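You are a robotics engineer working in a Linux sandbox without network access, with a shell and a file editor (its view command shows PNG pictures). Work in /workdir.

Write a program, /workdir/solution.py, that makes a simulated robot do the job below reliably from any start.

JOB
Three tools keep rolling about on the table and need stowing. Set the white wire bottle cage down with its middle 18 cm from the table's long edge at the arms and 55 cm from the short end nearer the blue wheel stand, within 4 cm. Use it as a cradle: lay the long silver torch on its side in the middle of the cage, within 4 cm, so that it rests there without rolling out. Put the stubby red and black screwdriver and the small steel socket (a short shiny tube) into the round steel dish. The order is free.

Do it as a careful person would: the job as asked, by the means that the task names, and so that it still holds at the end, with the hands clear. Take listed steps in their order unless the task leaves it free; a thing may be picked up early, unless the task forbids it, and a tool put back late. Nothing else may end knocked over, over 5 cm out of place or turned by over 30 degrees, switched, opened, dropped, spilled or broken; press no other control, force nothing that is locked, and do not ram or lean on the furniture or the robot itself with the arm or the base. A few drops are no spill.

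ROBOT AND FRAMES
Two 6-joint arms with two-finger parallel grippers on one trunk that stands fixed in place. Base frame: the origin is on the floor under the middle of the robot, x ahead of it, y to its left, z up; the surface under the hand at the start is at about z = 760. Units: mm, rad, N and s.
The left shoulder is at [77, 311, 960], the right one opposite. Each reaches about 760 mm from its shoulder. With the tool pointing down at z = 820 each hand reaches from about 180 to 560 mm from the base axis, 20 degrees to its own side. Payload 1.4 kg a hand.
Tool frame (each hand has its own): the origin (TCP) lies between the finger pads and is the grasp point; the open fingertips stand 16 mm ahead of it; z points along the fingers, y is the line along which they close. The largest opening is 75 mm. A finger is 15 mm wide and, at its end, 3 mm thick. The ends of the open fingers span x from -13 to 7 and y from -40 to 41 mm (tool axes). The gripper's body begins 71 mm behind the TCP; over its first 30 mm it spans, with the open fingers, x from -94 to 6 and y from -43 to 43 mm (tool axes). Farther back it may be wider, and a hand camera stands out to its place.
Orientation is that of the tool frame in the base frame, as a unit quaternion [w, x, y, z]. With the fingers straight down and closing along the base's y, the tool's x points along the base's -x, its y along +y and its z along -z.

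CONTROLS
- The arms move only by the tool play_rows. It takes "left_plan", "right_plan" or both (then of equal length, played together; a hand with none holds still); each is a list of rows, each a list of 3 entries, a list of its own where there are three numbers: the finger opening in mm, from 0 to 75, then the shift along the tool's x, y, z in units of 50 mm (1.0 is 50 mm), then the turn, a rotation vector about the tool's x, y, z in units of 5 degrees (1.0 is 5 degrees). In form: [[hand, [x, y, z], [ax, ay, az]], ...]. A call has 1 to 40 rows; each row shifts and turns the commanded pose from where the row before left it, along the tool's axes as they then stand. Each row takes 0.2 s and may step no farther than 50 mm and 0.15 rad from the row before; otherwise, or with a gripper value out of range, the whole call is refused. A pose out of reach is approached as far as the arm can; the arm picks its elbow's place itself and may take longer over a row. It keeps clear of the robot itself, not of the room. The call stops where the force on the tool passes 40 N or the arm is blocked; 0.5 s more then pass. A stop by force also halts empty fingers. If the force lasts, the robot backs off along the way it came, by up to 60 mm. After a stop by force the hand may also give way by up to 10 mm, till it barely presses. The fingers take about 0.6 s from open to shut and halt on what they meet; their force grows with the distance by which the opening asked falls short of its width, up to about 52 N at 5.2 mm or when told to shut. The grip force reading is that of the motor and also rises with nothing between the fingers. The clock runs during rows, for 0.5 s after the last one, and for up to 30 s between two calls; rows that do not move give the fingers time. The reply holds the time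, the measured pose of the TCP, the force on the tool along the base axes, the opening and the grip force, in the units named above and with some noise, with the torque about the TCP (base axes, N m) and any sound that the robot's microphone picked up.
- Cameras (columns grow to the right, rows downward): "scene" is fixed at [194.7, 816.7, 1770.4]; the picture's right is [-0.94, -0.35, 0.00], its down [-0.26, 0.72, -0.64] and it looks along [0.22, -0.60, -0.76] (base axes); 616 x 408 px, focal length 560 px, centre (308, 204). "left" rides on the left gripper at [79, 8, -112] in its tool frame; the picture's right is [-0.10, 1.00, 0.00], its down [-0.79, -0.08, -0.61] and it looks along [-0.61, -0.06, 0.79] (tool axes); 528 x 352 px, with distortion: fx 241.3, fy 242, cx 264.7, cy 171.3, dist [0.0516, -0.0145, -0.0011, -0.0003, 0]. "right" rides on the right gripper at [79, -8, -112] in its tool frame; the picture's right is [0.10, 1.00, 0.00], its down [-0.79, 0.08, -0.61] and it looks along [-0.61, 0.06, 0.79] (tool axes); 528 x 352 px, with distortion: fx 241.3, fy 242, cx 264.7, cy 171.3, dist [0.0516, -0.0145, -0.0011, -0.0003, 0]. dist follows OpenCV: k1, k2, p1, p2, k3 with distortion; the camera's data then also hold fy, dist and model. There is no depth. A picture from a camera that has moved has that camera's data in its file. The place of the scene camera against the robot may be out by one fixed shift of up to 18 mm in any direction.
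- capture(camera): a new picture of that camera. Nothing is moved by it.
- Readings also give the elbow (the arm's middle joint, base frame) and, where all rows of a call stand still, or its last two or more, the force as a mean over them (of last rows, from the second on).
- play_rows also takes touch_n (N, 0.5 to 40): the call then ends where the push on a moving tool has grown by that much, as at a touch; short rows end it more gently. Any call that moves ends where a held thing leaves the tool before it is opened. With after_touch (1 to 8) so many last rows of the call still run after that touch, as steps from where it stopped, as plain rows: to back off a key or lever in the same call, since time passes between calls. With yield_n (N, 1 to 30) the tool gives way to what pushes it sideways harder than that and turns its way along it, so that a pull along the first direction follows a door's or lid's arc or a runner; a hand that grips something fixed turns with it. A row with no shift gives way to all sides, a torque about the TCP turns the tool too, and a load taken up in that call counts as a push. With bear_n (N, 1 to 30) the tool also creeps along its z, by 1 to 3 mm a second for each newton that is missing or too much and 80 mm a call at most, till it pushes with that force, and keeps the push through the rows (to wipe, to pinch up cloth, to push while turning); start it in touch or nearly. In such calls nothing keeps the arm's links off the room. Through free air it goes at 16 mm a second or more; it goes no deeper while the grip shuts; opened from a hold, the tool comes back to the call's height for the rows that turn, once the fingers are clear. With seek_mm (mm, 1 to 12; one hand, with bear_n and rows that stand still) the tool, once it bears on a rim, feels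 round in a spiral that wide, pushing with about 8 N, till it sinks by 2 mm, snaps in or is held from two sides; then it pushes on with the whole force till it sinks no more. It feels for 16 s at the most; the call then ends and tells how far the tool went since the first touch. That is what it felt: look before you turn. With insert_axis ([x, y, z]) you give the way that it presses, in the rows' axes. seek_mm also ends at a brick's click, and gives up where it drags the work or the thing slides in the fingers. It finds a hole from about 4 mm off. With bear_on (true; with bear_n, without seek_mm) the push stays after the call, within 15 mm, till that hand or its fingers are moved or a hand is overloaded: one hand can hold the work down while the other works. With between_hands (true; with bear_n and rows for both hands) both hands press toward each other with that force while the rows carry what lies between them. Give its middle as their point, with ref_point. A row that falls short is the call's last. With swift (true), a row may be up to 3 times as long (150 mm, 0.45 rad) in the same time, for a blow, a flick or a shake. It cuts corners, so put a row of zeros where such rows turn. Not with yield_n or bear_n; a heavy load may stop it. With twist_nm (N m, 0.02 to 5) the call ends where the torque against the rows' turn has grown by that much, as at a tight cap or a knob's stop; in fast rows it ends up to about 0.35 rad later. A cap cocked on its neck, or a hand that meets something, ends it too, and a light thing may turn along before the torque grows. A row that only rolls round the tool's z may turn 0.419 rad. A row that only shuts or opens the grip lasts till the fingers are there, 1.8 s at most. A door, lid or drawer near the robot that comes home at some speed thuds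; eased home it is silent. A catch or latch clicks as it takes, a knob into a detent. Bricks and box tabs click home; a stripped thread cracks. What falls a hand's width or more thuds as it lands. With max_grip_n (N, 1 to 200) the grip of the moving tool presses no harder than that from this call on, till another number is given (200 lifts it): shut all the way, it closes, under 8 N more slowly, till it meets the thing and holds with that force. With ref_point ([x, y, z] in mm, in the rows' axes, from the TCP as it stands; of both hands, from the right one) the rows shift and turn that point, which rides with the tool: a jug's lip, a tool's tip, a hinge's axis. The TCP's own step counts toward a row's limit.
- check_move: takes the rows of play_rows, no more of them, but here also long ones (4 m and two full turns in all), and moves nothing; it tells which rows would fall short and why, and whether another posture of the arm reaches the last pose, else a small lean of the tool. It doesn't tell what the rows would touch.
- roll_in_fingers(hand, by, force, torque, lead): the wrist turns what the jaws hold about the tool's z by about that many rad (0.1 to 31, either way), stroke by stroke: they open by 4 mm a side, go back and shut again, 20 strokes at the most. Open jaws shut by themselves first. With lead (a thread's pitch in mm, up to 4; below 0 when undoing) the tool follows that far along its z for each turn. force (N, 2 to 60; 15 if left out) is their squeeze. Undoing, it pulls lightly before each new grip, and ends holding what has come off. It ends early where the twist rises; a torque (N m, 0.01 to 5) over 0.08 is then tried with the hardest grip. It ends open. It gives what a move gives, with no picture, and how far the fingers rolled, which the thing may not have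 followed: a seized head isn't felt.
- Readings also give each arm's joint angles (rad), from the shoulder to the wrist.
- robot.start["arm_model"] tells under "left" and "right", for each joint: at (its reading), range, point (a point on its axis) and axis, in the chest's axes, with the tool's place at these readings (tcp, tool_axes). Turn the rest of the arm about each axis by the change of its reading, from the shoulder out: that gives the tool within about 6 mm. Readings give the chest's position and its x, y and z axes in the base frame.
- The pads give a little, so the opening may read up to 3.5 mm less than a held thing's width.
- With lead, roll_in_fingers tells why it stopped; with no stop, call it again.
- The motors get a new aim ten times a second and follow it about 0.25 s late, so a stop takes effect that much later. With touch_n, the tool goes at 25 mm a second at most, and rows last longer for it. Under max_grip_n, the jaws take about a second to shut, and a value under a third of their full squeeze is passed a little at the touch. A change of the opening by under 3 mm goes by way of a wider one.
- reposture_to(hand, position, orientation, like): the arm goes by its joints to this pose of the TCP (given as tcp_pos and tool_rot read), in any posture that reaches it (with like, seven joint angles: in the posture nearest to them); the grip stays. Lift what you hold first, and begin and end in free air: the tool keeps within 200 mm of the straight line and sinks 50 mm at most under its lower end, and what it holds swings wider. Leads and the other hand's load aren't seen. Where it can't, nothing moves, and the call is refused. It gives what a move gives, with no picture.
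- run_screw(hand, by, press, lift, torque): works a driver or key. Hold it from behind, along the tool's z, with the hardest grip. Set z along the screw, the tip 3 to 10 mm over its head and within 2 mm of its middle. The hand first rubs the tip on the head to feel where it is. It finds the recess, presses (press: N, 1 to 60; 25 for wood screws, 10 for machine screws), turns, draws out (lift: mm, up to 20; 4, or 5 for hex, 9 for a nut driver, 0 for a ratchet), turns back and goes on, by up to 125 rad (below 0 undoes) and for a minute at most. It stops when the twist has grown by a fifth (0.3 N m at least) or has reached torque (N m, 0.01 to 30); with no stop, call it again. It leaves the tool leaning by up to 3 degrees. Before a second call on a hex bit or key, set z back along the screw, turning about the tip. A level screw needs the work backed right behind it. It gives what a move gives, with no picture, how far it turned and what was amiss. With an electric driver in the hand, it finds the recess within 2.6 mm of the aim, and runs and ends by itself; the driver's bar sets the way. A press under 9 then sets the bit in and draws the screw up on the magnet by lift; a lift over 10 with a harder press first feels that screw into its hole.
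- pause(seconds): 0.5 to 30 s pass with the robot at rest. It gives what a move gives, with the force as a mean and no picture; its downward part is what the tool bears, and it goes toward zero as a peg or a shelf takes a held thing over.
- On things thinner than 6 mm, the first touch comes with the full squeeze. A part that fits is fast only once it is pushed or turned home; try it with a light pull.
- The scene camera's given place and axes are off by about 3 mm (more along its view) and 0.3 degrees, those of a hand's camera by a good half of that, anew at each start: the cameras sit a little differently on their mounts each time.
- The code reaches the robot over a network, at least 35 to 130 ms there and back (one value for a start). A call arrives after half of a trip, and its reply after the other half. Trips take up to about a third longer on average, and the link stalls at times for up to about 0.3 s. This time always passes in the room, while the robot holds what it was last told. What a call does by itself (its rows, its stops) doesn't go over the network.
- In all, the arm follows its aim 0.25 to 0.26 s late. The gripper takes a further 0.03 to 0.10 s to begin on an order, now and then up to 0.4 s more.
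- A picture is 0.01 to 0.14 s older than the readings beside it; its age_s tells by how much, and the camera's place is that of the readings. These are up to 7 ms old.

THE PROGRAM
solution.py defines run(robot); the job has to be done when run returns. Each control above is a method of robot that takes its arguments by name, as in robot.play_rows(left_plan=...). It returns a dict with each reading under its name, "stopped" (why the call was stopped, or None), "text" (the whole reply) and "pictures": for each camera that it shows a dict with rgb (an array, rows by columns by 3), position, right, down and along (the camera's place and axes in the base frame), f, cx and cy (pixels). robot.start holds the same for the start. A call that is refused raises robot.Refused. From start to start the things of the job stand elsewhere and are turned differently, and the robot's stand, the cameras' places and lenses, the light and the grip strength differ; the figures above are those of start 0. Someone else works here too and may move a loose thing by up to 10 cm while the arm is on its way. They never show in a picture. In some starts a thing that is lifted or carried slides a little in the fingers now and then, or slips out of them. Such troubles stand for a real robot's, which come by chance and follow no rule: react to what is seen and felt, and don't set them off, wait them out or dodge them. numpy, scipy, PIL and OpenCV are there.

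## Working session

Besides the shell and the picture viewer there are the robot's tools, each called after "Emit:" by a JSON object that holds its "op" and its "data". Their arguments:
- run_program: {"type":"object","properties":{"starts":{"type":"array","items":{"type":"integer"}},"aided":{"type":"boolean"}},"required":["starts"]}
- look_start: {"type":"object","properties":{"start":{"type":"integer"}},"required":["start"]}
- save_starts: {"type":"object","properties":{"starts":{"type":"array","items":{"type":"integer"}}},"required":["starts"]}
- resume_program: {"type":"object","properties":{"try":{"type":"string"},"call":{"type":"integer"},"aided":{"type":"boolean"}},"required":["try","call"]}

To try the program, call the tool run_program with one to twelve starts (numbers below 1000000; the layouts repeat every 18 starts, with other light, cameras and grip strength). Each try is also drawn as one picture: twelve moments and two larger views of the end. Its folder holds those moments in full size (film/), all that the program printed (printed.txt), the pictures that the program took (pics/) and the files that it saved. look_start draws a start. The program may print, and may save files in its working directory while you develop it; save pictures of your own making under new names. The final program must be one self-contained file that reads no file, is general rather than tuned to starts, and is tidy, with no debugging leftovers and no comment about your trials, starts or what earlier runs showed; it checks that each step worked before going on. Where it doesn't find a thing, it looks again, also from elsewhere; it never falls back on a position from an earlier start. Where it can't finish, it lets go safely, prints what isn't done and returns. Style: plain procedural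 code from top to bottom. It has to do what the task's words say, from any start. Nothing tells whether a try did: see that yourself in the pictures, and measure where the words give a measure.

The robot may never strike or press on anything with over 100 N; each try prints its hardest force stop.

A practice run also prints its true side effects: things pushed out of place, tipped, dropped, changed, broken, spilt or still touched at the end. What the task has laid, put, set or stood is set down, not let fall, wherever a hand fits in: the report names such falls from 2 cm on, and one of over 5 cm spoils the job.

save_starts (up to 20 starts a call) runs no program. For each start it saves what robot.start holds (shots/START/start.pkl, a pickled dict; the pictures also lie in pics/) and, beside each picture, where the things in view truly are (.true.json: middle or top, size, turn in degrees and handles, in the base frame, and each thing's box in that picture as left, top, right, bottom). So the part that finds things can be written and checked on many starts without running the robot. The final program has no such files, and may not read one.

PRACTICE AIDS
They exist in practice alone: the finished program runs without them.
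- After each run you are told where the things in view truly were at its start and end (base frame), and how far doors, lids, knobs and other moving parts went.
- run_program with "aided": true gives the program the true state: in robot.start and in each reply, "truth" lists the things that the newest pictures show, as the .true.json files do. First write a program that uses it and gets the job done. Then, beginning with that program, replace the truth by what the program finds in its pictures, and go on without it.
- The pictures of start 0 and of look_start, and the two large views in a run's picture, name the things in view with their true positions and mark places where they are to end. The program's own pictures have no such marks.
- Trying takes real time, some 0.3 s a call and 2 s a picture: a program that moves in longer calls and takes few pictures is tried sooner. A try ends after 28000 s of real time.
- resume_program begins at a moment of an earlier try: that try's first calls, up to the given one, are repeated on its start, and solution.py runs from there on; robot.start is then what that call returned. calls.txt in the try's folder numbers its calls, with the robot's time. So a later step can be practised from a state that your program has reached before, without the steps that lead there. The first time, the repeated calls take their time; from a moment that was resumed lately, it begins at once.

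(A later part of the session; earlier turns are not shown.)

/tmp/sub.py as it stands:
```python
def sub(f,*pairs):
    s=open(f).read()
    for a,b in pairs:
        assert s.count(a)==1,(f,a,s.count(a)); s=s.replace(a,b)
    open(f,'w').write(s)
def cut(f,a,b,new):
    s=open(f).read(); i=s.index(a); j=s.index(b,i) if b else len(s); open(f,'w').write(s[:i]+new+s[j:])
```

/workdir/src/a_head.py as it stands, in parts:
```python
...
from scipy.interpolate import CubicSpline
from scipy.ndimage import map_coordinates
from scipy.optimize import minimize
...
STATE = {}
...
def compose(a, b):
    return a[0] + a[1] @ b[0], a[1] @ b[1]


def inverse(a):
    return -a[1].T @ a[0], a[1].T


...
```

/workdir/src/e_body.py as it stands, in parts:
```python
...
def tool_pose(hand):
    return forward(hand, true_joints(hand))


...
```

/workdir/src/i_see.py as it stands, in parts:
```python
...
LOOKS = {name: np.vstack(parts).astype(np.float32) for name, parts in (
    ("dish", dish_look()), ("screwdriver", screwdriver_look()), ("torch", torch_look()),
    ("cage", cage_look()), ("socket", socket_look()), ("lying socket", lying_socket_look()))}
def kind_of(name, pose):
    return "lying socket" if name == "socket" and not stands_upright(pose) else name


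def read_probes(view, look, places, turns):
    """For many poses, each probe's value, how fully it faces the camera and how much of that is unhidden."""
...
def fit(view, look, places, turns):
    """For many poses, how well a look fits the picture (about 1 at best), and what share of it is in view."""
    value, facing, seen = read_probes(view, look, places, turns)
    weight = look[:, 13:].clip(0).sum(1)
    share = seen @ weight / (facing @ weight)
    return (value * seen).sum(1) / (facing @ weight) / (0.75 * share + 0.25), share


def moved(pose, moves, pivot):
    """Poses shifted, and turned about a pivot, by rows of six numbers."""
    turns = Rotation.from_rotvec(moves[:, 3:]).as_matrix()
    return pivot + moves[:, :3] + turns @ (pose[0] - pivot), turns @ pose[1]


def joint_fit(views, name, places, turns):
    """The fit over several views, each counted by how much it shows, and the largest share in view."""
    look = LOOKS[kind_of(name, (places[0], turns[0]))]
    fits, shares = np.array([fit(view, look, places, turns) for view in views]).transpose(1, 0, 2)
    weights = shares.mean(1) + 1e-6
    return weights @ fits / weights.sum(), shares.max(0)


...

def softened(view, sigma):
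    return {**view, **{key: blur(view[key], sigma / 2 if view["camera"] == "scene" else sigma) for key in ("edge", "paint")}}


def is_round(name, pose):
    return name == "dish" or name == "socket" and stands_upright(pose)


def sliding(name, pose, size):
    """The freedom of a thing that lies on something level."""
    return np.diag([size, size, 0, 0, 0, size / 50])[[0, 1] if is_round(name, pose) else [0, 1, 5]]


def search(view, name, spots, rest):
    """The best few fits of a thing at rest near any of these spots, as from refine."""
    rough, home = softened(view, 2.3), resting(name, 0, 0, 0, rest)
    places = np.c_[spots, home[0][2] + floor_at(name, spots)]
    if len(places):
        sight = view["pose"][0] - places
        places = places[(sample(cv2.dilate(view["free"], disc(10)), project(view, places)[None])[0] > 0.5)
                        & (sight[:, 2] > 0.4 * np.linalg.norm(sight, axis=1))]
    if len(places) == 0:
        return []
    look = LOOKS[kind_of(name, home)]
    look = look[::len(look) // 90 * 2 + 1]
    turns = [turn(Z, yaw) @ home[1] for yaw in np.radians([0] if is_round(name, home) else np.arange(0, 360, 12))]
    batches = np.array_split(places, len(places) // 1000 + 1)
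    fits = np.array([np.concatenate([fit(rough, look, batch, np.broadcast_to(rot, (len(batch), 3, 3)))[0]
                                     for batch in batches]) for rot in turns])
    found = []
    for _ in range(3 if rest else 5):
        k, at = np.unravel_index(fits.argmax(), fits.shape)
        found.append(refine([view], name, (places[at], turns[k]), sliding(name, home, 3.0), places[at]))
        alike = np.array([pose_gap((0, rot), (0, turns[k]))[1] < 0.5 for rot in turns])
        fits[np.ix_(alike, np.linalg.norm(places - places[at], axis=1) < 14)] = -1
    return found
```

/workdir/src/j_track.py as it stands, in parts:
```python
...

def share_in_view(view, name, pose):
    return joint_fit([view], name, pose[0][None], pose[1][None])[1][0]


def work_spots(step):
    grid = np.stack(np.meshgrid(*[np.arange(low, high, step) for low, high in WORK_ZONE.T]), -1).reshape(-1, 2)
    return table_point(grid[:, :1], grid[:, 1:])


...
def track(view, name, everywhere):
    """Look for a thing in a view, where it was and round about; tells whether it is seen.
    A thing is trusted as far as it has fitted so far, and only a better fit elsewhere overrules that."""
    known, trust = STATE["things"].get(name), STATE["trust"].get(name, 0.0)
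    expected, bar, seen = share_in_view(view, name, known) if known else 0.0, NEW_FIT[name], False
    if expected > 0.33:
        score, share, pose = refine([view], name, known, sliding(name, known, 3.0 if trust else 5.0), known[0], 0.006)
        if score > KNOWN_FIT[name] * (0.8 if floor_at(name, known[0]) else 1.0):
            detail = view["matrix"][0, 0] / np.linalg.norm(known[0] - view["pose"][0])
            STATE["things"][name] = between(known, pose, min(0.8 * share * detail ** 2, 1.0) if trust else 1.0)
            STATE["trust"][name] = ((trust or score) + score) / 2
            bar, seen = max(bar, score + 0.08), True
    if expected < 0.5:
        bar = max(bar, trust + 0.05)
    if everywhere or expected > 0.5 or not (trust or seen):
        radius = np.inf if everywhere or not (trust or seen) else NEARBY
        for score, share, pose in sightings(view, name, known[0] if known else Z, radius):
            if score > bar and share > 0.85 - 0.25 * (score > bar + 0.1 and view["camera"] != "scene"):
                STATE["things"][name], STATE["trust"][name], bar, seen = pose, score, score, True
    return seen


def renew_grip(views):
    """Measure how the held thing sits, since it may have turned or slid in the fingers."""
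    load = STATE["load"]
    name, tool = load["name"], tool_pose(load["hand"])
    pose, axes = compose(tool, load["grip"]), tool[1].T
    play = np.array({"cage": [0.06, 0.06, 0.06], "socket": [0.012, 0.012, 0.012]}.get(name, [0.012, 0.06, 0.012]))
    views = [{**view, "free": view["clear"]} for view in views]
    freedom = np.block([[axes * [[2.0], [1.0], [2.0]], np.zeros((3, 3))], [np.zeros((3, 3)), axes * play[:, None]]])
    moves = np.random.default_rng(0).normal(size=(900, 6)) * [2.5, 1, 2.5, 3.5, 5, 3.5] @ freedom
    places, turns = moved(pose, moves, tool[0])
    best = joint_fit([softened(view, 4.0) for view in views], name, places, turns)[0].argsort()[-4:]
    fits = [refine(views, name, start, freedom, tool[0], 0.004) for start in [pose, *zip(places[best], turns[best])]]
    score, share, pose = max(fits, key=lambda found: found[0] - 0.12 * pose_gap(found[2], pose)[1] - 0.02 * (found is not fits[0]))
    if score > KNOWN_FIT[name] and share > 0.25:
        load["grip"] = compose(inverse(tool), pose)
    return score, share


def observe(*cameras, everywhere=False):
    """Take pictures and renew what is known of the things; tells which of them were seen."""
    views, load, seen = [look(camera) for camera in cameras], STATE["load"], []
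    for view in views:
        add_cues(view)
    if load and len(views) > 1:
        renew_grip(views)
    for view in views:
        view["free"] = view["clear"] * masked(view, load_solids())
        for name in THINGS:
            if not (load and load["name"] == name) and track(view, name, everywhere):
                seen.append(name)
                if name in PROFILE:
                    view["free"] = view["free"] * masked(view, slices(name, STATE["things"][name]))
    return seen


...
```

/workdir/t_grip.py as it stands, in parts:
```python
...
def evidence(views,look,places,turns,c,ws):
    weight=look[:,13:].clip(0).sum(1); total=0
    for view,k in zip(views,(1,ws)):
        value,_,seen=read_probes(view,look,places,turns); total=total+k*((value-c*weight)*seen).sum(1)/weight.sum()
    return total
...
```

```bash
cd /workdir && cp -r src /tmp/src_before_grip && cat sub.py devsrc/log.py && python - <<'EOF'
from sub import *
cut('src/i_see.py','def joint_fit(','def softened(','''def climb(rate, middle):
    """The best rated row of numbers near this one, and its rate; a step of 1 is a usual one for each."""
    chance, size = np.random.default_rng(0), len(middle)
    spread = np.eye(size)
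    for _ in range(3 + 2 * size):
        tried = middle + np.vstack([np.zeros(size), chance.normal(size=(20 * size, size))]) @ spread
        rates = rate(tried)
        best = np.argsort(-rates)[:4 * size]
        middle = tried[best[0]]
        spread = np.linalg.cholesky(0.7 * np.cov(tried[best].T) + 0.12 * spread.T @ spread).T
    return middle, rates[best[0]]


def fit_at(view, name, pose):
    return np.ravel(fit(view, LOOKS[kind_of(name, pose)], pose[0][None], pose[1][None]))


def refine(view, name, pose, step, stiffness=0.0):
    """Slide a resting thing to where it fits best nearby; gives (fit, share in view, pose)."""
    look = LOOKS[kind_of(name, pose)]
    freedom = np.diag([step, step, 0, 0, 0, step / 50])[[0, 1] if is_round(name, pose) else [0, 1, 5]]

    def rate(tried):
        return fit(view, look, *moved(pose, tried @ freedom, pose[0]))[0] - stiffness * (tried ** 2).sum(1)

    (place,), (rot,) = moved(pose, climb(rate, np.zeros(len(freedom)))[0][None] @ freedom, pose[0])
    return *fit_at(view, name, (place, rot)), (place, rot)


''')
cut('src/i_see.py','def sliding(','def search(','')
sub('src/i_see.py',('refine([view], name, (places[at], turns[k]), sliding(name, home, 3.0), places[at])','refine(view, name, (places[at], turns[k]), 3.0)'))
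cut('src/j_track.py','def share_in_view(','def work_spots(','')
sub('src/j_track.py',('share_in_view(view, name, known) if known','fit_at(view, name, known)[1] if known'),
 ('refine([view], name, known, sliding(name, known, 3.0 if trust else 5.0), known[0], 0.006)','refine(view, name, known, 3.0 if trust else 5.0, 0.006)'))
cut('src/j_track.py','def renew_grip(','def observe(','''def evidence(views, look, places, turns, doubt):
    """For many poses, by how much all that the views show of a look fits better than by chance."""
    weight, total = look[:, 13:].clip(0).sum(1), 0.0
    for view in views:
        value, _, seen = read_probes(view, look, places, turns)
        total += ((value - doubt * weight) * seen).sum(1)
    return total / weight.sum()


def renew_grip(views):
    """Measure how the held thing sits, since it may have turned or slid in the fingers."""
    load = STATE["load"]
    name, tool = load["name"], tool_pose(load["hand"])
    pose, axes = compose(tool, load["grip"]), tool[1].T
    play = np.array({"cage": [0.06, 0.06, 0.06], "socket": [0.012, 0.012, 0.012]}.get(name, [0.012, 0.04, 0.012]))
    freedom = block_diag(axes * [[2.0], [1.0], [2.0]], axes * play[:, None])
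    sharp = [{**view, "free": view["clear"]} for view in views]

    def rate(tried, shown=sharp, doubt=0.2):
        slid, turned = (tried ** 2).reshape(-1, 2, 3).sum(2).T / 4
        return (evidence(shown, LOOKS[kind_of(name, pose)], *moved(pose, tried @ freedom, tool[0]), doubt)
                - 0.028 * np.sqrt(1 + slid) - 0.012 * np.log(1 + turned))

    guesses = np.random.default_rng(0).normal(size=(900, 6)) * [2.5, 1, 2.5, 3.5, 5 if name in ("cage", "socket") else 10, 3.5]
    guesses = guesses[rate(guesses, [softened(view, 4.0) for view in sharp], 0.1).argsort()[-3:]]
    best, _ = max([climb(rate, guess) for guess in [np.zeros(6), *guesses]], key=lambda found: found[1])
    (place,), (rot,) = moved(pose, best[None] @ freedom, tool[0])
    load["grip"] = compose(inverse(tool), (place, rot))


''')
sub('src/a_head.py',('from scipy.ndimage','from scipy.linalg import block_diag\nfrom scipy.ndimage'))
EOF
grep -n "joint_fit\|share_in_view\|sliding(\|refine(" src/*.py
```

```text
def sub(f,*pairs):
    s=open(f).read()
    for a,b in pairs:
        assert s.count(a)==1,(f,a,s.count(a)); s=s.replace(a,b)
    open(f,'w').write(s)
def cut(f,a,b,new):
    s=open(f).read(); i=s.index(a); j=s.index(b,i) if b else len(s); open(f,'w').write(s[:i]+new+s[j:])


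import pickle, time, traceback, copy
LOG, NOTES = [], []
_run, _observe, _renew, _choose_pick, _choose_place, _close_in = run, observe, renew_grip, choose_pick, choose_place, close_in
_NAMES = {'cage': 'bottle cage', 'torch': 'torch', 'screwdriver': 'stubby screwdriver', 'socket': '13 mm socket', 'dish': 'steel parts dish'}
def note(*a):
    LOG.append(("note", " ".join(str(x) for x in a)))
    open("notes.txt", "a").write("%d t=%.0f " % (len(LOG) - 1, STATE["reading"]["t"]) + LOG[-1][1] + "\n")
def _err(name, pose):
    t = {t["name"]: t for t in STATE.get("truth") or []}.get(_NAMES[name])
    if not t: return ""
    c = carry(pose, {"cage": 34 * Z, "dish": 21 * Z}.get(name, 0 * Z)); up = pose[1][2, 0 if name == "socket" else 2]
    tilt = np.degrees(np.arcsin(abs(pose[1][2, 0])) if name in ("torch", "screwdriver") else np.arccos(min(abs(up), 1)))
    return " e%s y%.0f tilt %.0f/%.0f" % ((c - t["centre"]).round().astype(int), 0 if is_round(name, pose) else (np.degrees(heading(pose[1][:, 0])) - t["yaw"] + 180) % 360 - 180, tilt, t["tilt"])
def observe(*cameras, everywhere=False):
    t0 = time.process_time(); before = dict(STATE["things"]); seen = _observe(*cameras, everywhere=everywhere)
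    note("see", "+".join(cameras), "%.0fs" % (time.process_time() - t0), *["| %s %.2f%s%s" % (n[:4], STATE["trust"][n], _err(n, STATE["things"][n]), " MOVED %.0f %s" % (pose_gap(before[n], STATE["things"][n])[0], STATE["things"][n][0].round()) if n in before and pose_gap(before[n], STATE["things"][n])[0] > 10 else "") for n in THINGS if n in seen],
         "| lost", [n for n in THINGS if not STATE["trust"].get(n)])
    return seen
def renew_grip(view):
    load = STATE["load"]; old = load["grip"]; r = _renew(view); tool = tool_pose(load["hand"])
    note("  grip", load["name"], np.round(r, 2), "tcp moved", (inverse(load["grip"])[0] - inverse(old)[0]).round(), "rot", np.degrees(rotvec(load["grip"][1] @ old[1].T)).round(), _err(load["name"], compose(tool, load["grip"])), "gap", finger_gap(load["hand"]))
    return r
def _lean(t): return round(np.degrees(np.arccos(-t[1][2, 2]))), round(np.degrees(np.arcsin(t[1][2, 1])))
def choose_pick(name, aside):
    p = _choose_pick(name, aside); note("PICK", name, p["hand"], "at", inverse(p["grip"])[0].round(), "lean", _lean(p["tool"]), "cost %.1f" % p["cost"], "open", p["opening"], "SPARE" * p["spare"]); return p
def choose_place(pick):
    t, o = _choose_place(pick); note("PLACE", t[0].round(), "lean", _lean(t), "open", o, "SPARE" * pick["spare"]); return t, o
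def close_in(hand, tool):
    r = _close_in(hand, tool); note("close_in short %.1f" % r, (tool_pose(hand)[0] - tool[0]).round(1), "F", STATE["reading"][hand + "_contact_force"]); return r
class Mishap(Exception):
    def __init__(self, text):
        super().__init__(text); note("MISHAP", text)
class _Spy:
    def __init__(self, robot):
        self.robot, self.start, self.Refused = robot, robot.start, robot.Refused
    def capture(self, **kw):
        r = self.robot.capture(**kw)
        STATE["truth"] = (STATE.get("truth") or []) * (LOG[-1][0] == "capture") + (r.get("truth") or [])
        LOG.append(("capture", kw["camera"], dict(r), {k: v for k, v in STATE["reading"].items() if k not in ("pictures", "truth")},
                    STATE["load"] and {k: v for k, v in STATE["load"].items() if k != "goals"}, dict(STATE["things"]), dict(STATE["trust"])))
        return r
    def __getattr__(self, name):
        def call(**kw):
            r = getattr(self.robot, name)(**kw)
            LOG.append((name, kw, {k: v for k, v in r.items() if k != "pictures"}))
            if r.get("stopped"): note("STOP", r["stopped"])
            return r
        return call
def run(robot):
    np.set_printoptions(precision=1, suppress=True, linewidth=170)
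    LOG.append(("start", dict(robot.start)))
    try:
        _run(_Spy(robot))
    except Exception:
        print(traceback.format_exc()[-330:])
    finally:
        pickle.dump(LOG, open("log.pkl", "wb"))
src/i_see.py:188:def refine(view, name, pose, step, stiffness=0.0):
src/i_see.py:227:        found.append(refine(view, name, (places[at], turns[k]), 3.0))
src/j_track.py:32:        score, share, pose = refine(view, name, known, 3.0 if trust else 5.0, 0.006)
```

```bash
cd /workdir && export OMP_NUM_THREADS=1 && python - <<'EOF'
from sub import *
sub('devsrc/log.py',('load["name"], np.round(r, 2), "tcp moved"','load["name"], "tcp moved"'))
EOF
./build.sh devsrc/log.py && cat dev.py | head -20 && head -12 t_det.py && (for n in screwdriver torch; do timeout 280 python t_grip.py $n 'old' & done; wait)
```

```text
1881 solution.py
import glob,pickle,time,sys,json
for f in sorted(glob.glob('/workdir/src/*.py')): exec(compile(open(f).read(),f,'exec'))
from montage import montage
from truth import load
np.set_printoptions(precision=2,suppress=True,linewidth=170)
NAMES={'cage':'bottle cage','torch':'torch','screwdriver':'stubby screwdriver','socket':'13 mm socket','dish':'steel parts dish'}
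def true_table(t):
    a=np.radians(t['yaw']); u=np.array([np.cos(a),np.sin(a)]); n=np.array([-u[1],u[0]]); return np.array(t['top'][:2])-560*u-125*n,u,n
def true_things(T):
    out={}
    for k,n in NAMES.items():
        if n in T:
            t=T[n]; out[k]=resting(k,*t['centre'][:2],np.radians(t['yaw']),int(k=='socket' and t.get('tilt',0)>45),max(0,t['foot_top_z'][0]-760) if k in PROFILE else 0)
    return out
class Replay:
    Refused=Exception
    def __init__(s,start): s.start=start
KEEP=('rgb','pose','matrix','dist','shape','free','clear','grey','camera')
def replay(run,each=None):
    """views of a logged run as calibrated at the time, with truth and load"""
"""t_det.py names data...: global search on every view vs truth"""
from dev import *
STEP={'cage':7,'torch':8,'screwdriver':7,'dish':5,'socket':3.5}
def draw(w,name,pose,im,col,k=1):
    L=LOOKS[kind_of(name,pose)]; L=L[L[:,13]>0]; P=carry(pose,L[:,:3]); T=L[:,3:6]@pose[1].T; s=P-w['pose'][0]; a=np.cross(T,s); a/=np.linalg.norm(a,axis=1)[:,None]
    f=np.minimum((s*(L[:,7:10]@pose[1].T)).sum(1),(s*(L[:,10:13]@pose[1].T)).sum(1))<=0
    for p in (project(w,P+L[:,6:7]*a)[f]+0.5)*k-0.5: cv2.circle(im,(int(p[0]*16),int(p[1]*16)),12,col,-1,cv2.LINE_AA,4)
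def crop(w,name,pose,text,size=200):
    k=3; im=cv2.resize(w['rgb'][:,:,::-1],None,fx=k,fy=k,interpolation=cv2.INTER_CUBIC); draw(w,name,pose,im,(255,0,255),k)
    c=pose[0]+(25*Z if name in('cage','dish') else 0); p=project(w,c)*k; r={'socket':30,'screwdriver':70}.get(name,110)*k*w['matrix'][0,0]/((c-w['pose'][0])@w['pose'][1][:,2])
    r=min(abs(r),900); im=cv2.resize(cv2.getRectSubPix(im,(int(2*r),int(2*r)),tuple(p)),(size,size),interpolation=cv2.INTER_AREA); cv2.putText(im,text,(2,12),0,0.42,(0,0,255),1); return im
def views(names):
old                              | med 2.1 p90 4.4 top [22  6  5] rot90 2 | med 4.3 p90 6.4 top [10  8  7] rot90 4 014_start10:9 014_start10:9
old                              | med 1.8 p90 4.0 top [8 7 6] rot90 2 | med 2.1 p90 4.3 top [12 11  7] rot90 4 019_start104:37 019_start104:53
```

Emit:
{"op": "run_program", "data": {"starts": [104,105,106,107,108,109], "aided": true}}

```text
start 104: the program ran to its end; ended at 303 s after 178 calls; force stops 0; side effects: none; picture: runs/020_start104/film.png
truly, at the start (base frame, mm): bottle cage middle [643.0, 223.0, 794.0], turned -166.0 degrees; table front strip top [534.0, 18.0, 760.0], turned -135.0 degrees; torch middle [460.0, 35.0, 782.0], turned -135.0 degrees; stubby screwdriver middle [261.0, -176.0, 776.0], turned 42.0 degrees; parts dish top [442.0, -159.0, 774.0], turned -135.0 degrees; 13 mm socket middle [243.0, -328.0, 774.0], turned 107.0 degrees; steel parts dish middle [442.0, -159.0, 781.0], turned -135.0 degrees; worn brake pad middle [448.0, -367.0, 765.0], turned -145.0 degrees; left pedal spindle middle [507.0, -330.0, 772.0], turned to -0.0 degrees (shut 0.0, open 360.0); left pedal middle [537.0, -283.0, 772.0], turned -123.0 degrees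; 16-tooth sprocket middle [368.0, -452.0, 761.0], turned -135.0 degrees; new brake pad middle [489.0, -409.0, 765.0], turned -136.0 degrees; right pedal spindle middle [578.0, -387.0, 772.0], turned to -0.0 degrees (shut 0.0, open 360.0); worn brake pad middle [533.0, -456.0, 765.0], turned -127.0 degrees; right pedal middle [622.0, -353.0, 772.0], turned -143.0 degrees; 18-tooth sprocket middle [442.0, -513.0, 761.0], turned -115.0 degrees
truly, at the end (base frame, mm): bottle cage middle [580.0, -19.0, 794.0], turned 167.0 degrees; table front strip top [534.0, 18.0, 760.0], turned -135.0 degrees; torch middle [554.0, -14.0, 786.0], turned 166.0 degrees; stubby screwdriver middle [438.0, -144.0, 790.0], turned 41.0 degrees; parts dish top [442.0, -159.0, 774.0], turned -135.0 degrees; 13 mm socket middle [467.0, -178.0, 788.0], turned 166.0 degrees; 16-tooth sprocket middle [368.0, -452.0, 761.0], turned -135.0 degrees; jockey wheel middle [176.0, -565.0, 767.0], turned -115.0 degrees; jockey wheel middle [221.0, -620.0, 767.0], turned -135.0 degrees; 18-tooth sprocket middle [442.0, -513.0, 761.0], turned -115.0 degrees; worn brake pad middle [448.0, -367.0, 765.0], turned -145.0 degrees; derailleur clamp band middle [133.0, -626.0, 790.0], turned to 0.0 degrees (shut 0.0, open 100.0); gear tray middle [142.0, -623.0, 777.0], turned 125.0 degrees; new brake pad middle [489.0, -409.0, 765.0], turned -136.0 degrees; front derailleur middle [113.0, -645.0, 782.0], turned -135.0 degrees; derailleur cage middle [79.0, -659.0, 806.0], slid to -0.0 (shut 0.0, open 12.0)
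truly, parts that move: left pedal spindle turns from 0 (shut) to 360 (open) degrees: -0 at the start, -0 to -0 on the way, -0 at the end; right pedal spindle turns from 0 (shut) to 360 (open) degrees: -0 at the start, -0 to -0 on the way, -0 at the end; derailleur clamp band turns from 0 (shut) to 100 (open) degrees: 0 at the start, 0 to 0 on the way, 0 at the end; derailleur cage slides from 0 (shut) to 12 (open) mm: -0 at the start, -0 to -0 on the way, -0 at the end; bell lever turns from 0 (shut) to 20 (open) degrees: -0 at the start, -0 to -0 on the way, -0 at the end

start 105: the program ran to its end; ended at 274 s after 147 calls; force stops 0; side effects: none; picture: runs/020_start105/film.png
truly, at the start (base frame, mm): bottle cage middle [440.0, 480.0, 794.0], turned 121.0 degrees; table front strip top [365.0, 340.0, 760.0], turned -90.0 degrees; torch middle [283.0, 306.0, 782.0], turned -85.0 degrees; stubby screwdriver middle [287.0, 74.0, 776.0], turned 100.0 degrees; parts dish top [411.0, 118.0, 774.0], turned 1.0 degrees; 13 mm socket middle [442.0, 11.0, 774.0], turned 149.0 degrees; steel parts dish middle [411.0, 118.0, 781.0], turned 1.0 degrees; worn brake pad middle [576.0, 7.0, 765.0], turned -100.0 degrees; left pedal spindle middle [592.0, 75.0, 772.0], turned to -0.0 degrees (shut 0.0, open 360.0); left pedal middle [580.0, 130.0, 772.0], turned -78.0 degrees; 16-tooth sprocket middle [580.0, -110.0, 761.0], turned -90.0 degrees; new brake pad middle [635.0, 6.0, 765.0], turned -91.0 degrees
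truly, at the end (base frame, mm): bottle cage middle [421.0, 354.0, 794.0], turned -109.0 degrees; torch middle [412.0, 332.0, 787.0], turned -108.0 degrees; stubby screwdriver middle [422.0, 129.0, 790.0], turned 101.0 degrees; parts dish top [411.0, 118.0, 774.0], turned 1.0 degrees; 13 mm socket middle [381.0, 118.0, 788.0], turned -127.0 degrees; derailleur cage middle [522.0, -460.0, 806.0], slid to -0.0 (shut 0.0, open 12.0); derailleur clamp band middle [536.0, -399.0, 790.0], turned to 0.0 degrees (shut 0.0, open 100.0); front derailleur middle [536.0, -426.0, 782.0], turned -90.0 degrees; saddle middle [529.0, -620.0, 793.0], turned -167.0 degrees; gear tray middle [541.0, -390.0, 777.0], turned 170.0 degrees; jockey wheel middle [524.0, -326.0, 767.0], turned -70.0 degrees; bell lever middle [576.0, 468.0, 777.0], turned to -0.0 degrees (shut 0.0, open 20.0); bicycle bell middle [624.0, 485.0, 782.0], turned -70.0 degrees; tyre lever middle [610.0, 385.0, 764.0], turned 8.0 degrees; tyre lever middle [604.0, 349.0, 764.0], turned 1.0 degrees; jockey wheel middle [594.0, -332.0, 767.0], turned -90.0 degrees
truly, parts that move: left pedal spindle turns from 0 (shut) to 360 (open) degrees: -0 at the start, -0 to -0 on the way, -0 at the end; derailleur cage slides from 0 (shut) to 12 (open) mm: -0 at the start, -0 to -0 on the way, -0 at the end; derailleur clamp band turns from 0 (shut) to 100 (open) degrees: 0 at the start, 0 to 0 on the way, 0 at the end; derailleur cable arm turns from 0 (shut) to 25 (open) degrees: -0 at the start, -0 to -0 on the way, -0 at the end; bell lever turns from 0 (shut) to 20 (open) degrees: -0 at the start, -0 to -0 on the way, -0 at the end; lamp key slides from 0 (shut) to 2 (open) mm: -0 at the start, -0 to -0 on the way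, -0 at the end; right pedal spindle turns from 0 (shut) to 360 (open) degrees: -0 at the start, -0 to -0 on the way, -0 at the end

start 106: the program ran to its end; ended at 292 s after 175 calls; force stops 0; side effects: none; picture: runs/020_start106/film.png
truly, at the start (base frame, mm): bottle cage middle [755.0, 111.0, 794.0], turned -44.0 degrees; table front strip top [534.0, 18.0, 760.0], turned -135.0 degrees; torch middle [483.0, 110.0, 782.0], turned -140.0 degrees; stubby screwdriver middle [292.0, -98.0, 776.0], turned -41.0 degrees; parts dish top [426.0, -163.0, 774.0], turned -48.0 degrees; 13 mm socket middle [337.0, -282.0, 774.0], turned -91.0 degrees; steel parts dish middle [426.0, -163.0, 781.0], turned -48.0 degrees; worn brake pad middle [448.0, -367.0, 765.0], turned -145.0 degrees; left pedal spindle middle [507.0, -330.0, 772.0], turned to -0.0 degrees (shut 0.0, open 360.0); left pedal middle [537.0, -283.0, 772.0], turned -123.0 degrees; 16-tooth sprocket middle [368.0, -452.0, 761.0], turned -135.0 degrees; new brake pad middle [489.0, -409.0, 765.0], turned -136.0 degrees; right pedal spindle middle [578.0, -387.0, 772.0], turned to -0.0 degrees (shut 0.0, open 360.0); worn brake pad middle [533.0, -456.0, 765.0], turned -127.0 degrees; 18-tooth sprocket middle [442.0, -513.0, 761.0], turned -115.0 degrees; right pedal middle [622.0, -353.0, 772.0], turned -143.0 degrees
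truly, at the end (base frame, mm): bottle cage middle [580.0, -16.0, 794.0], turned -118.0 degrees; table front strip top [534.0, 18.0, 760.0], turned -135.0 degrees; torch middle [570.0, -38.0, 787.0], turned -120.0 degrees; stubby screwdriver middle [423.0, -175.0, 790.0], turned -39.0 degrees; parts dish top [426.0, -163.0, 774.0], turned -48.0 degrees; 13 mm socket middle [450.0, -147.0, 788.0], turned -84.0 degrees; 16-tooth sprocket middle [368.0, -452.0, 761.0], turned -135.0 degrees; jockey wheel middle [176.0, -565.0, 767.0], turned -115.0 degrees; 18-tooth sprocket middle [442.0, -513.0, 761.0], turned -115.0 degrees; worn brake pad middle [448.0, -367.0, 765.0], turned -145.0 degrees; jockey wheel middle [221.0, -620.0, 767.0], turned -135.0 degrees; new brake pad middle [489.0, -409.0, 765.0], turned -136.0 degrees; derailleur clamp band middle [133.0, -626.0, 790.0], turned to 0.0 degrees (shut 0.0, open 100.0); gear tray middle [142.0, -623.0, 777.0], turned 125.0 degrees; worn brake pad middle [533.0, -456.0, 765.0], turned -127.0 degrees; left pedal spindle middle [507.0, -330.0, 772.0], turned to -0.0 degrees (shut 0.0, open 360.0)
truly, parts that move: left pedal spindle turns from 0 (shut) to 360 (open) degrees: -0 at the start, -0 to -0 on the way, -0 at the end; right pedal spindle turns from 0 (shut) to 360 (open) degrees: -0 at the start, -0 to -0 on the way, -0 at the end; derailleur clamp band turns from 0 (shut) to 100 (open) degrees: 0 at the start, 0 to 0 on the way, 0 at the end; derailleur cage slides from 0 (shut) to 12 (open) mm: -0 at the start, -0 to -0 on the way, -0 at the end; bell lever turns from 0 (shut) to 20 (open) degrees: -0 at the start, -0 to -0 on the way, -0 at the end; lamp key slides from 0 (shut) to 2 (open) mm: -0 at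 the start, -0 to -0 on the way, -0 at the end

start 107: the program ran to its end; ended at 278 s after 154 calls; force stops 0; side effects: none; picture: runs/020_start107/film.png
truly, at the start (base frame, mm): bottle cage middle [252.0, 577.0, 794.0], turned -42.0 degrees; table front strip top [315.0, 390.0, 760.0], turned -90.0 degrees; torch middle [250.0, 350.0, 782.0], turned -90.0 degrees; stubby screwdriver middle [248.0, 35.0, 776.0], turned -121.0 degrees; parts dish top [363.0, 176.0, 774.0], turned 92.0 degrees; 13 mm socket middle [324.0, -34.0, 774.0], turned 22.0 degrees; steel parts dish middle [363.0, 176.0, 781.0], turned 92.0 degrees; worn brake pad middle [526.0, 57.0, 765.0], turned -100.0 degrees; tyre lever middle [548.0, 362.0, 764.0], turned -6.0 degrees; bell lever middle [526.0, 518.0, 777.0], turned to -0.0 degrees (shut 0.0, open 20.0); tyre lever middle [554.0, 399.0, 764.0], turned 1.0 degrees; 16-tooth sprocket middle [530.0, -60.0, 761.0], turned -90.0 degrees; tyre lever middle [560.0, 435.0, 764.0], turned 8.0 degrees; left pedal spindle middle [542.0, 125.0, 772.0], turned to -0.0 degrees (shut 0.0, open 360.0); bicycle bell middle [574.0, 535.0, 782.0], turned -70.0 degrees; left pedal middle [530.0, 180.0, 772.0], turned -78.0 degrees
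truly, at the end (base frame, mm): bottle cage middle [369.0, 399.0, 794.0], turned -60.0 degrees; table front strip top [315.0, 390.0, 760.0], turned -90.0 degrees; torch middle [381.0, 377.0, 786.0], turned -61.0 degrees; stubby screwdriver middle [372.0, 162.0, 790.0], turned -121.0 degrees; parts dish top [363.0, 176.0, 774.0], turned 92.0 degrees; 13 mm socket middle [332.0, 176.0, 788.0], turned 143.0 degrees; derailleur cage middle [472.0, -410.0, 806.0], slid to -0.0 (shut 0.0, open 12.0); saddle middle [479.0, -570.0, 793.0], turned -167.0 degrees; derailleur clamp band middle [486.0, -349.0, 790.0], turned to 0.0 degrees (shut 0.0, open 100.0); front derailleur middle [486.0, -376.0, 782.0], turned -90.0 degrees; gear tray middle [491.0, -340.0, 777.0], turned 170.0 degrees; jockey wheel middle [474.0, -276.0, 767.0], turned -70.0 degrees; derailleur cable arm middle [568.0, -408.0, 802.0], turned to -0.0 degrees (shut 0.0, open 25.0); bell lever middle [526.0, 518.0, 777.0], turned to -0.0 degrees (shut 0.0, open 20.0); steel parts dish middle [363.0, 176.0, 781.0], turned 92.0 degrees; tyre lever middle [554.0, 399.0, 764.0], turned 1.0 degrees
truly, parts that move: bell lever turns from 0 (shut) to 20 (open) degrees: -0 at the start, -0 to -0 on the way, -0 at the end; left pedal spindle turns from 0 (shut) to 360 (open) degrees: -0 at the start, -0 to -0 on the way, -0 at the end; derailleur cage slides from 0 (shut) to 12 (open) mm: -0 at the start, -0 to -0 on the way, -0 at the end; derailleur clamp band turns from 0 (shut) to 100 (open) degrees: 0 at the start, 0 to 0 on the way, 0 at the end; derailleur cable arm turns from 0 (shut) to 25 (open) degrees: -0 at the start, -0 to -0 on the way, -0 at the end; right pedal spindle turns from 0 (shut) to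 360 (open) degrees: -0 at the start, -0 to -0 on the way, -0 at the end; lamp key slides from 0 (shut) to 2 (open) mm: -0 at the start, -0 to -0 on the way, -0 at the end

start 108: the program ran to its end; ended at 401 s after 224 calls; force stops 0; side effects: none; picture: runs/020_start108/film.png
truly, at the start (base frame, mm): bottle cage middle [722.0, 216.0, 794.0], turned 103.0 degrees; table front strip top [534.0, 18.0, 760.0], turned -135.0 degrees; torch middle [400.0, 18.0, 782.0], turned -145.0 degrees; stubby screwdriver middle [278.0, -117.0, 776.0], turned -70.0 degrees; parts dish top [472.0, -152.0, 774.0], turned -45.0 degrees; 13 mm socket middle [354.0, -214.0, 774.0], turned 31.0 degrees; steel parts dish middle [472.0, -152.0, 781.0], turned -45.0 degrees; left pedal middle [537.0, -283.0, 772.0], turned -123.0 degrees; worn brake pad middle [448.0, -367.0, 765.0], turned -145.0 degrees; left pedal spindle middle [507.0, -330.0, 772.0], turned to -0.0 degrees (shut 0.0, open 360.0); new brake pad middle [489.0, -409.0, 765.0], turned -136.0 degrees; 16-tooth sprocket middle [368.0, -452.0, 761.0], turned -135.0 degrees; tyre lever middle [679.0, -167.0, 764.0], turned -51.0 degrees; right pedal spindle middle [578.0, -387.0, 772.0], turned to -0.0 degrees (shut 0.0, open 360.0); right pedal middle [622.0, -353.0, 772.0], turned -143.0 degrees
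truly, at the end (base frame, mm): bottle cage middle [582.0, -17.0, 794.0], turned 84.0 degrees; table front strip top [534.0, 18.0, 760.0], turned -135.0 degrees; torch middle [584.0, 14.0, 784.0], turned 82.0 degrees; stubby screwdriver middle [486.0, -154.0, 790.0], turned -79.0 degrees; parts dish top [472.0, -152.0, 774.0], turned -45.0 degrees; 13 mm socket middle [447.0, -168.0, 788.0], turned 60.0 degrees; 16-tooth sprocket middle [368.0, -452.0, 761.0], turned -135.0 degrees; jockey wheel middle [176.0, -565.0, 767.0], turned -115.0 degrees; 18-tooth sprocket middle [442.0, -513.0, 761.0], turned -115.0 degrees; jockey wheel middle [221.0, -620.0, 767.0], turned -135.0 degrees; worn brake pad middle [448.0, -367.0, 765.0], turned -145.0 degrees; new brake pad middle [489.0, -409.0, 765.0], turned -136.0 degrees; derailleur clamp band middle [133.0, -626.0, 790.0], turned to 0.0 degrees (shut 0.0, open 100.0); gear tray middle [142.0, -623.0, 777.0], turned 125.0 degrees; worn brake pad middle [533.0, -456.0, 765.0], turned -127.0 degrees; left pedal spindle middle [507.0, -330.0, 772.0], turned to -0.0 degrees (shut 0.0, open 360.0)
truly, parts that move: left pedal spindle turns from 0 (shut) to 360 (open) degrees: -0 at the start, -0 to -0 on the way, -0 at the end; right pedal spindle turns from 0 (shut) to 360 (open) degrees: -0 at the start, -0 to -0 on the way, -0 at the end; derailleur clamp band turns from 0 (shut) to 100 (open) degrees: 0 at the start, 0 to 0 on the way, 0 at the end; derailleur cage slides from 0 (shut) to 12 (open) mm: -0 at the start, -0 to -0 on the way, -0 at the end; bell lever turns from 0 (shut) to 20 (open) degrees: -0 at the start, -0 to -0 on the way, -0 at the end; lamp key slides from 0 (shut) to 2 (open) mm: -0 at the start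, -0 to -0 on the way, -0 at the end
Trouble: a finger met something on the way to the cage.

start 109: the program ran to its end; ended at 246 s after 103 calls; force stops 0; side effects: none; picture: runs/020_start109/film.png
truly, at the start (base frame, mm): bottle cage middle [761.0, 208.0, 794.0], turned -124.0 degrees; table front strip top [569.0, 53.0, 760.0], turned -135.0 degrees; torch middle [495.0, 71.0, 782.0], turned -135.0 degrees; stubby screwdriver middle [344.0, -52.0, 776.0], turned 17.0 degrees; parts dish top [480.0, -134.0, 774.0], turned -143.0 degrees; 13 mm socket middle [267.0, -128.0, 774.0], turned -23.0 degrees; steel parts dish middle [480.0, -134.0, 781.0], turned -143.0 degrees; worn brake pad middle [483.0, -331.0, 765.0], turned -145.0 degrees; left pedal spindle middle [542.0, -294.0, 772.0], turned to -0.0 degrees (shut 0.0, open 360.0); left pedal middle [573.0, -247.0, 772.0], turned -123.0 degrees; 16-tooth sprocket middle [403.0, -417.0, 761.0], turned -135.0 degrees; new brake pad middle [524.0, -374.0, 765.0], turned -136.0 degrees; right pedal spindle middle [613.0, -352.0, 772.0], turned to -0.0 degrees (shut 0.0, open 360.0)
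truly, at the end (base frame, mm): bottle cage middle [799.0, 154.0, 794.0], turned -125.0 degrees; table front strip top [569.0, 53.0, 760.0], turned -135.0 degrees; torch middle [495.0, 71.0, 782.0], turned -135.0 degrees; stubby screwdriver middle [493.0, -125.0, 790.0], turned -40.0 degrees; parts dish top [480.0, -134.0, 774.0], turned -143.0 degrees; 13 mm socket middle [470.0, -163.0, 788.0], turned -23.0 degrees; jockey wheel middle [211.0, -530.0, 767.0], turned -115.0 degrees; 16-tooth sprocket middle [403.0, -417.0, 761.0], turned -135.0 degrees; jockey wheel middle [256.0, -584.0, 767.0], turned -135.0 degrees; derailleur clamp band middle [168.0, -591.0, 790.0], turned to 0.0 degrees (shut 0.0, open 100.0); gear tray middle [178.0, -587.0, 777.0], turned 125.0 degrees; derailleur cage middle [114.0, -624.0, 806.0], slid to -0.0 (shut 0.0, open 12.0); front derailleur middle [149.0, -610.0, 782.0], turned -135.0 degrees; 18-tooth sprocket middle [477.0, -477.0, 761.0], turned -115.0 degrees; derailleur cable arm middle [184.0, -690.0, 802.0], turned to -0.0 degrees (shut 0.0, open 25.0); worn brake pad middle [483.0, -331.0, 765.0], turned -145.0 degrees
truly, parts that move: left pedal spindle turns from 0 (shut) to 360 (open) degrees: -0 at the start, -0 to -0 on the way, -0 at the end; right pedal spindle turns from 0 (shut) to 360 (open) degrees: -0 at the start, -0 to -0 on the way, -0 at the end; derailleur cage slides from 0 (shut) to 12 (open) mm: -0 at the start, -0 to -0 on the way, -0 at the end; derailleur cable arm turns from 0 (shut) to 25 (open) degrees: -0 at the start, -0 to -0 on the way, -0 at the end; derailleur clamp band turns from 0 (shut) to 100 (open) degrees: 0 at the start, 0 to 0 on the way, 0 at the end; bell lever turns from 0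 (shut) to 20 (open) degrees: -0 at the start, -0 to -0 on the way, -0 at the end
Trouble: no way to move the cage.
Trouble: no way to move the cage.
Trouble: no way to move the cage.
Trouble: no way to move the cage.
Trouble: no way to move the cage.
Not done: the cage is not seen in its place.
Not done: the torch is not seen in its place.
```

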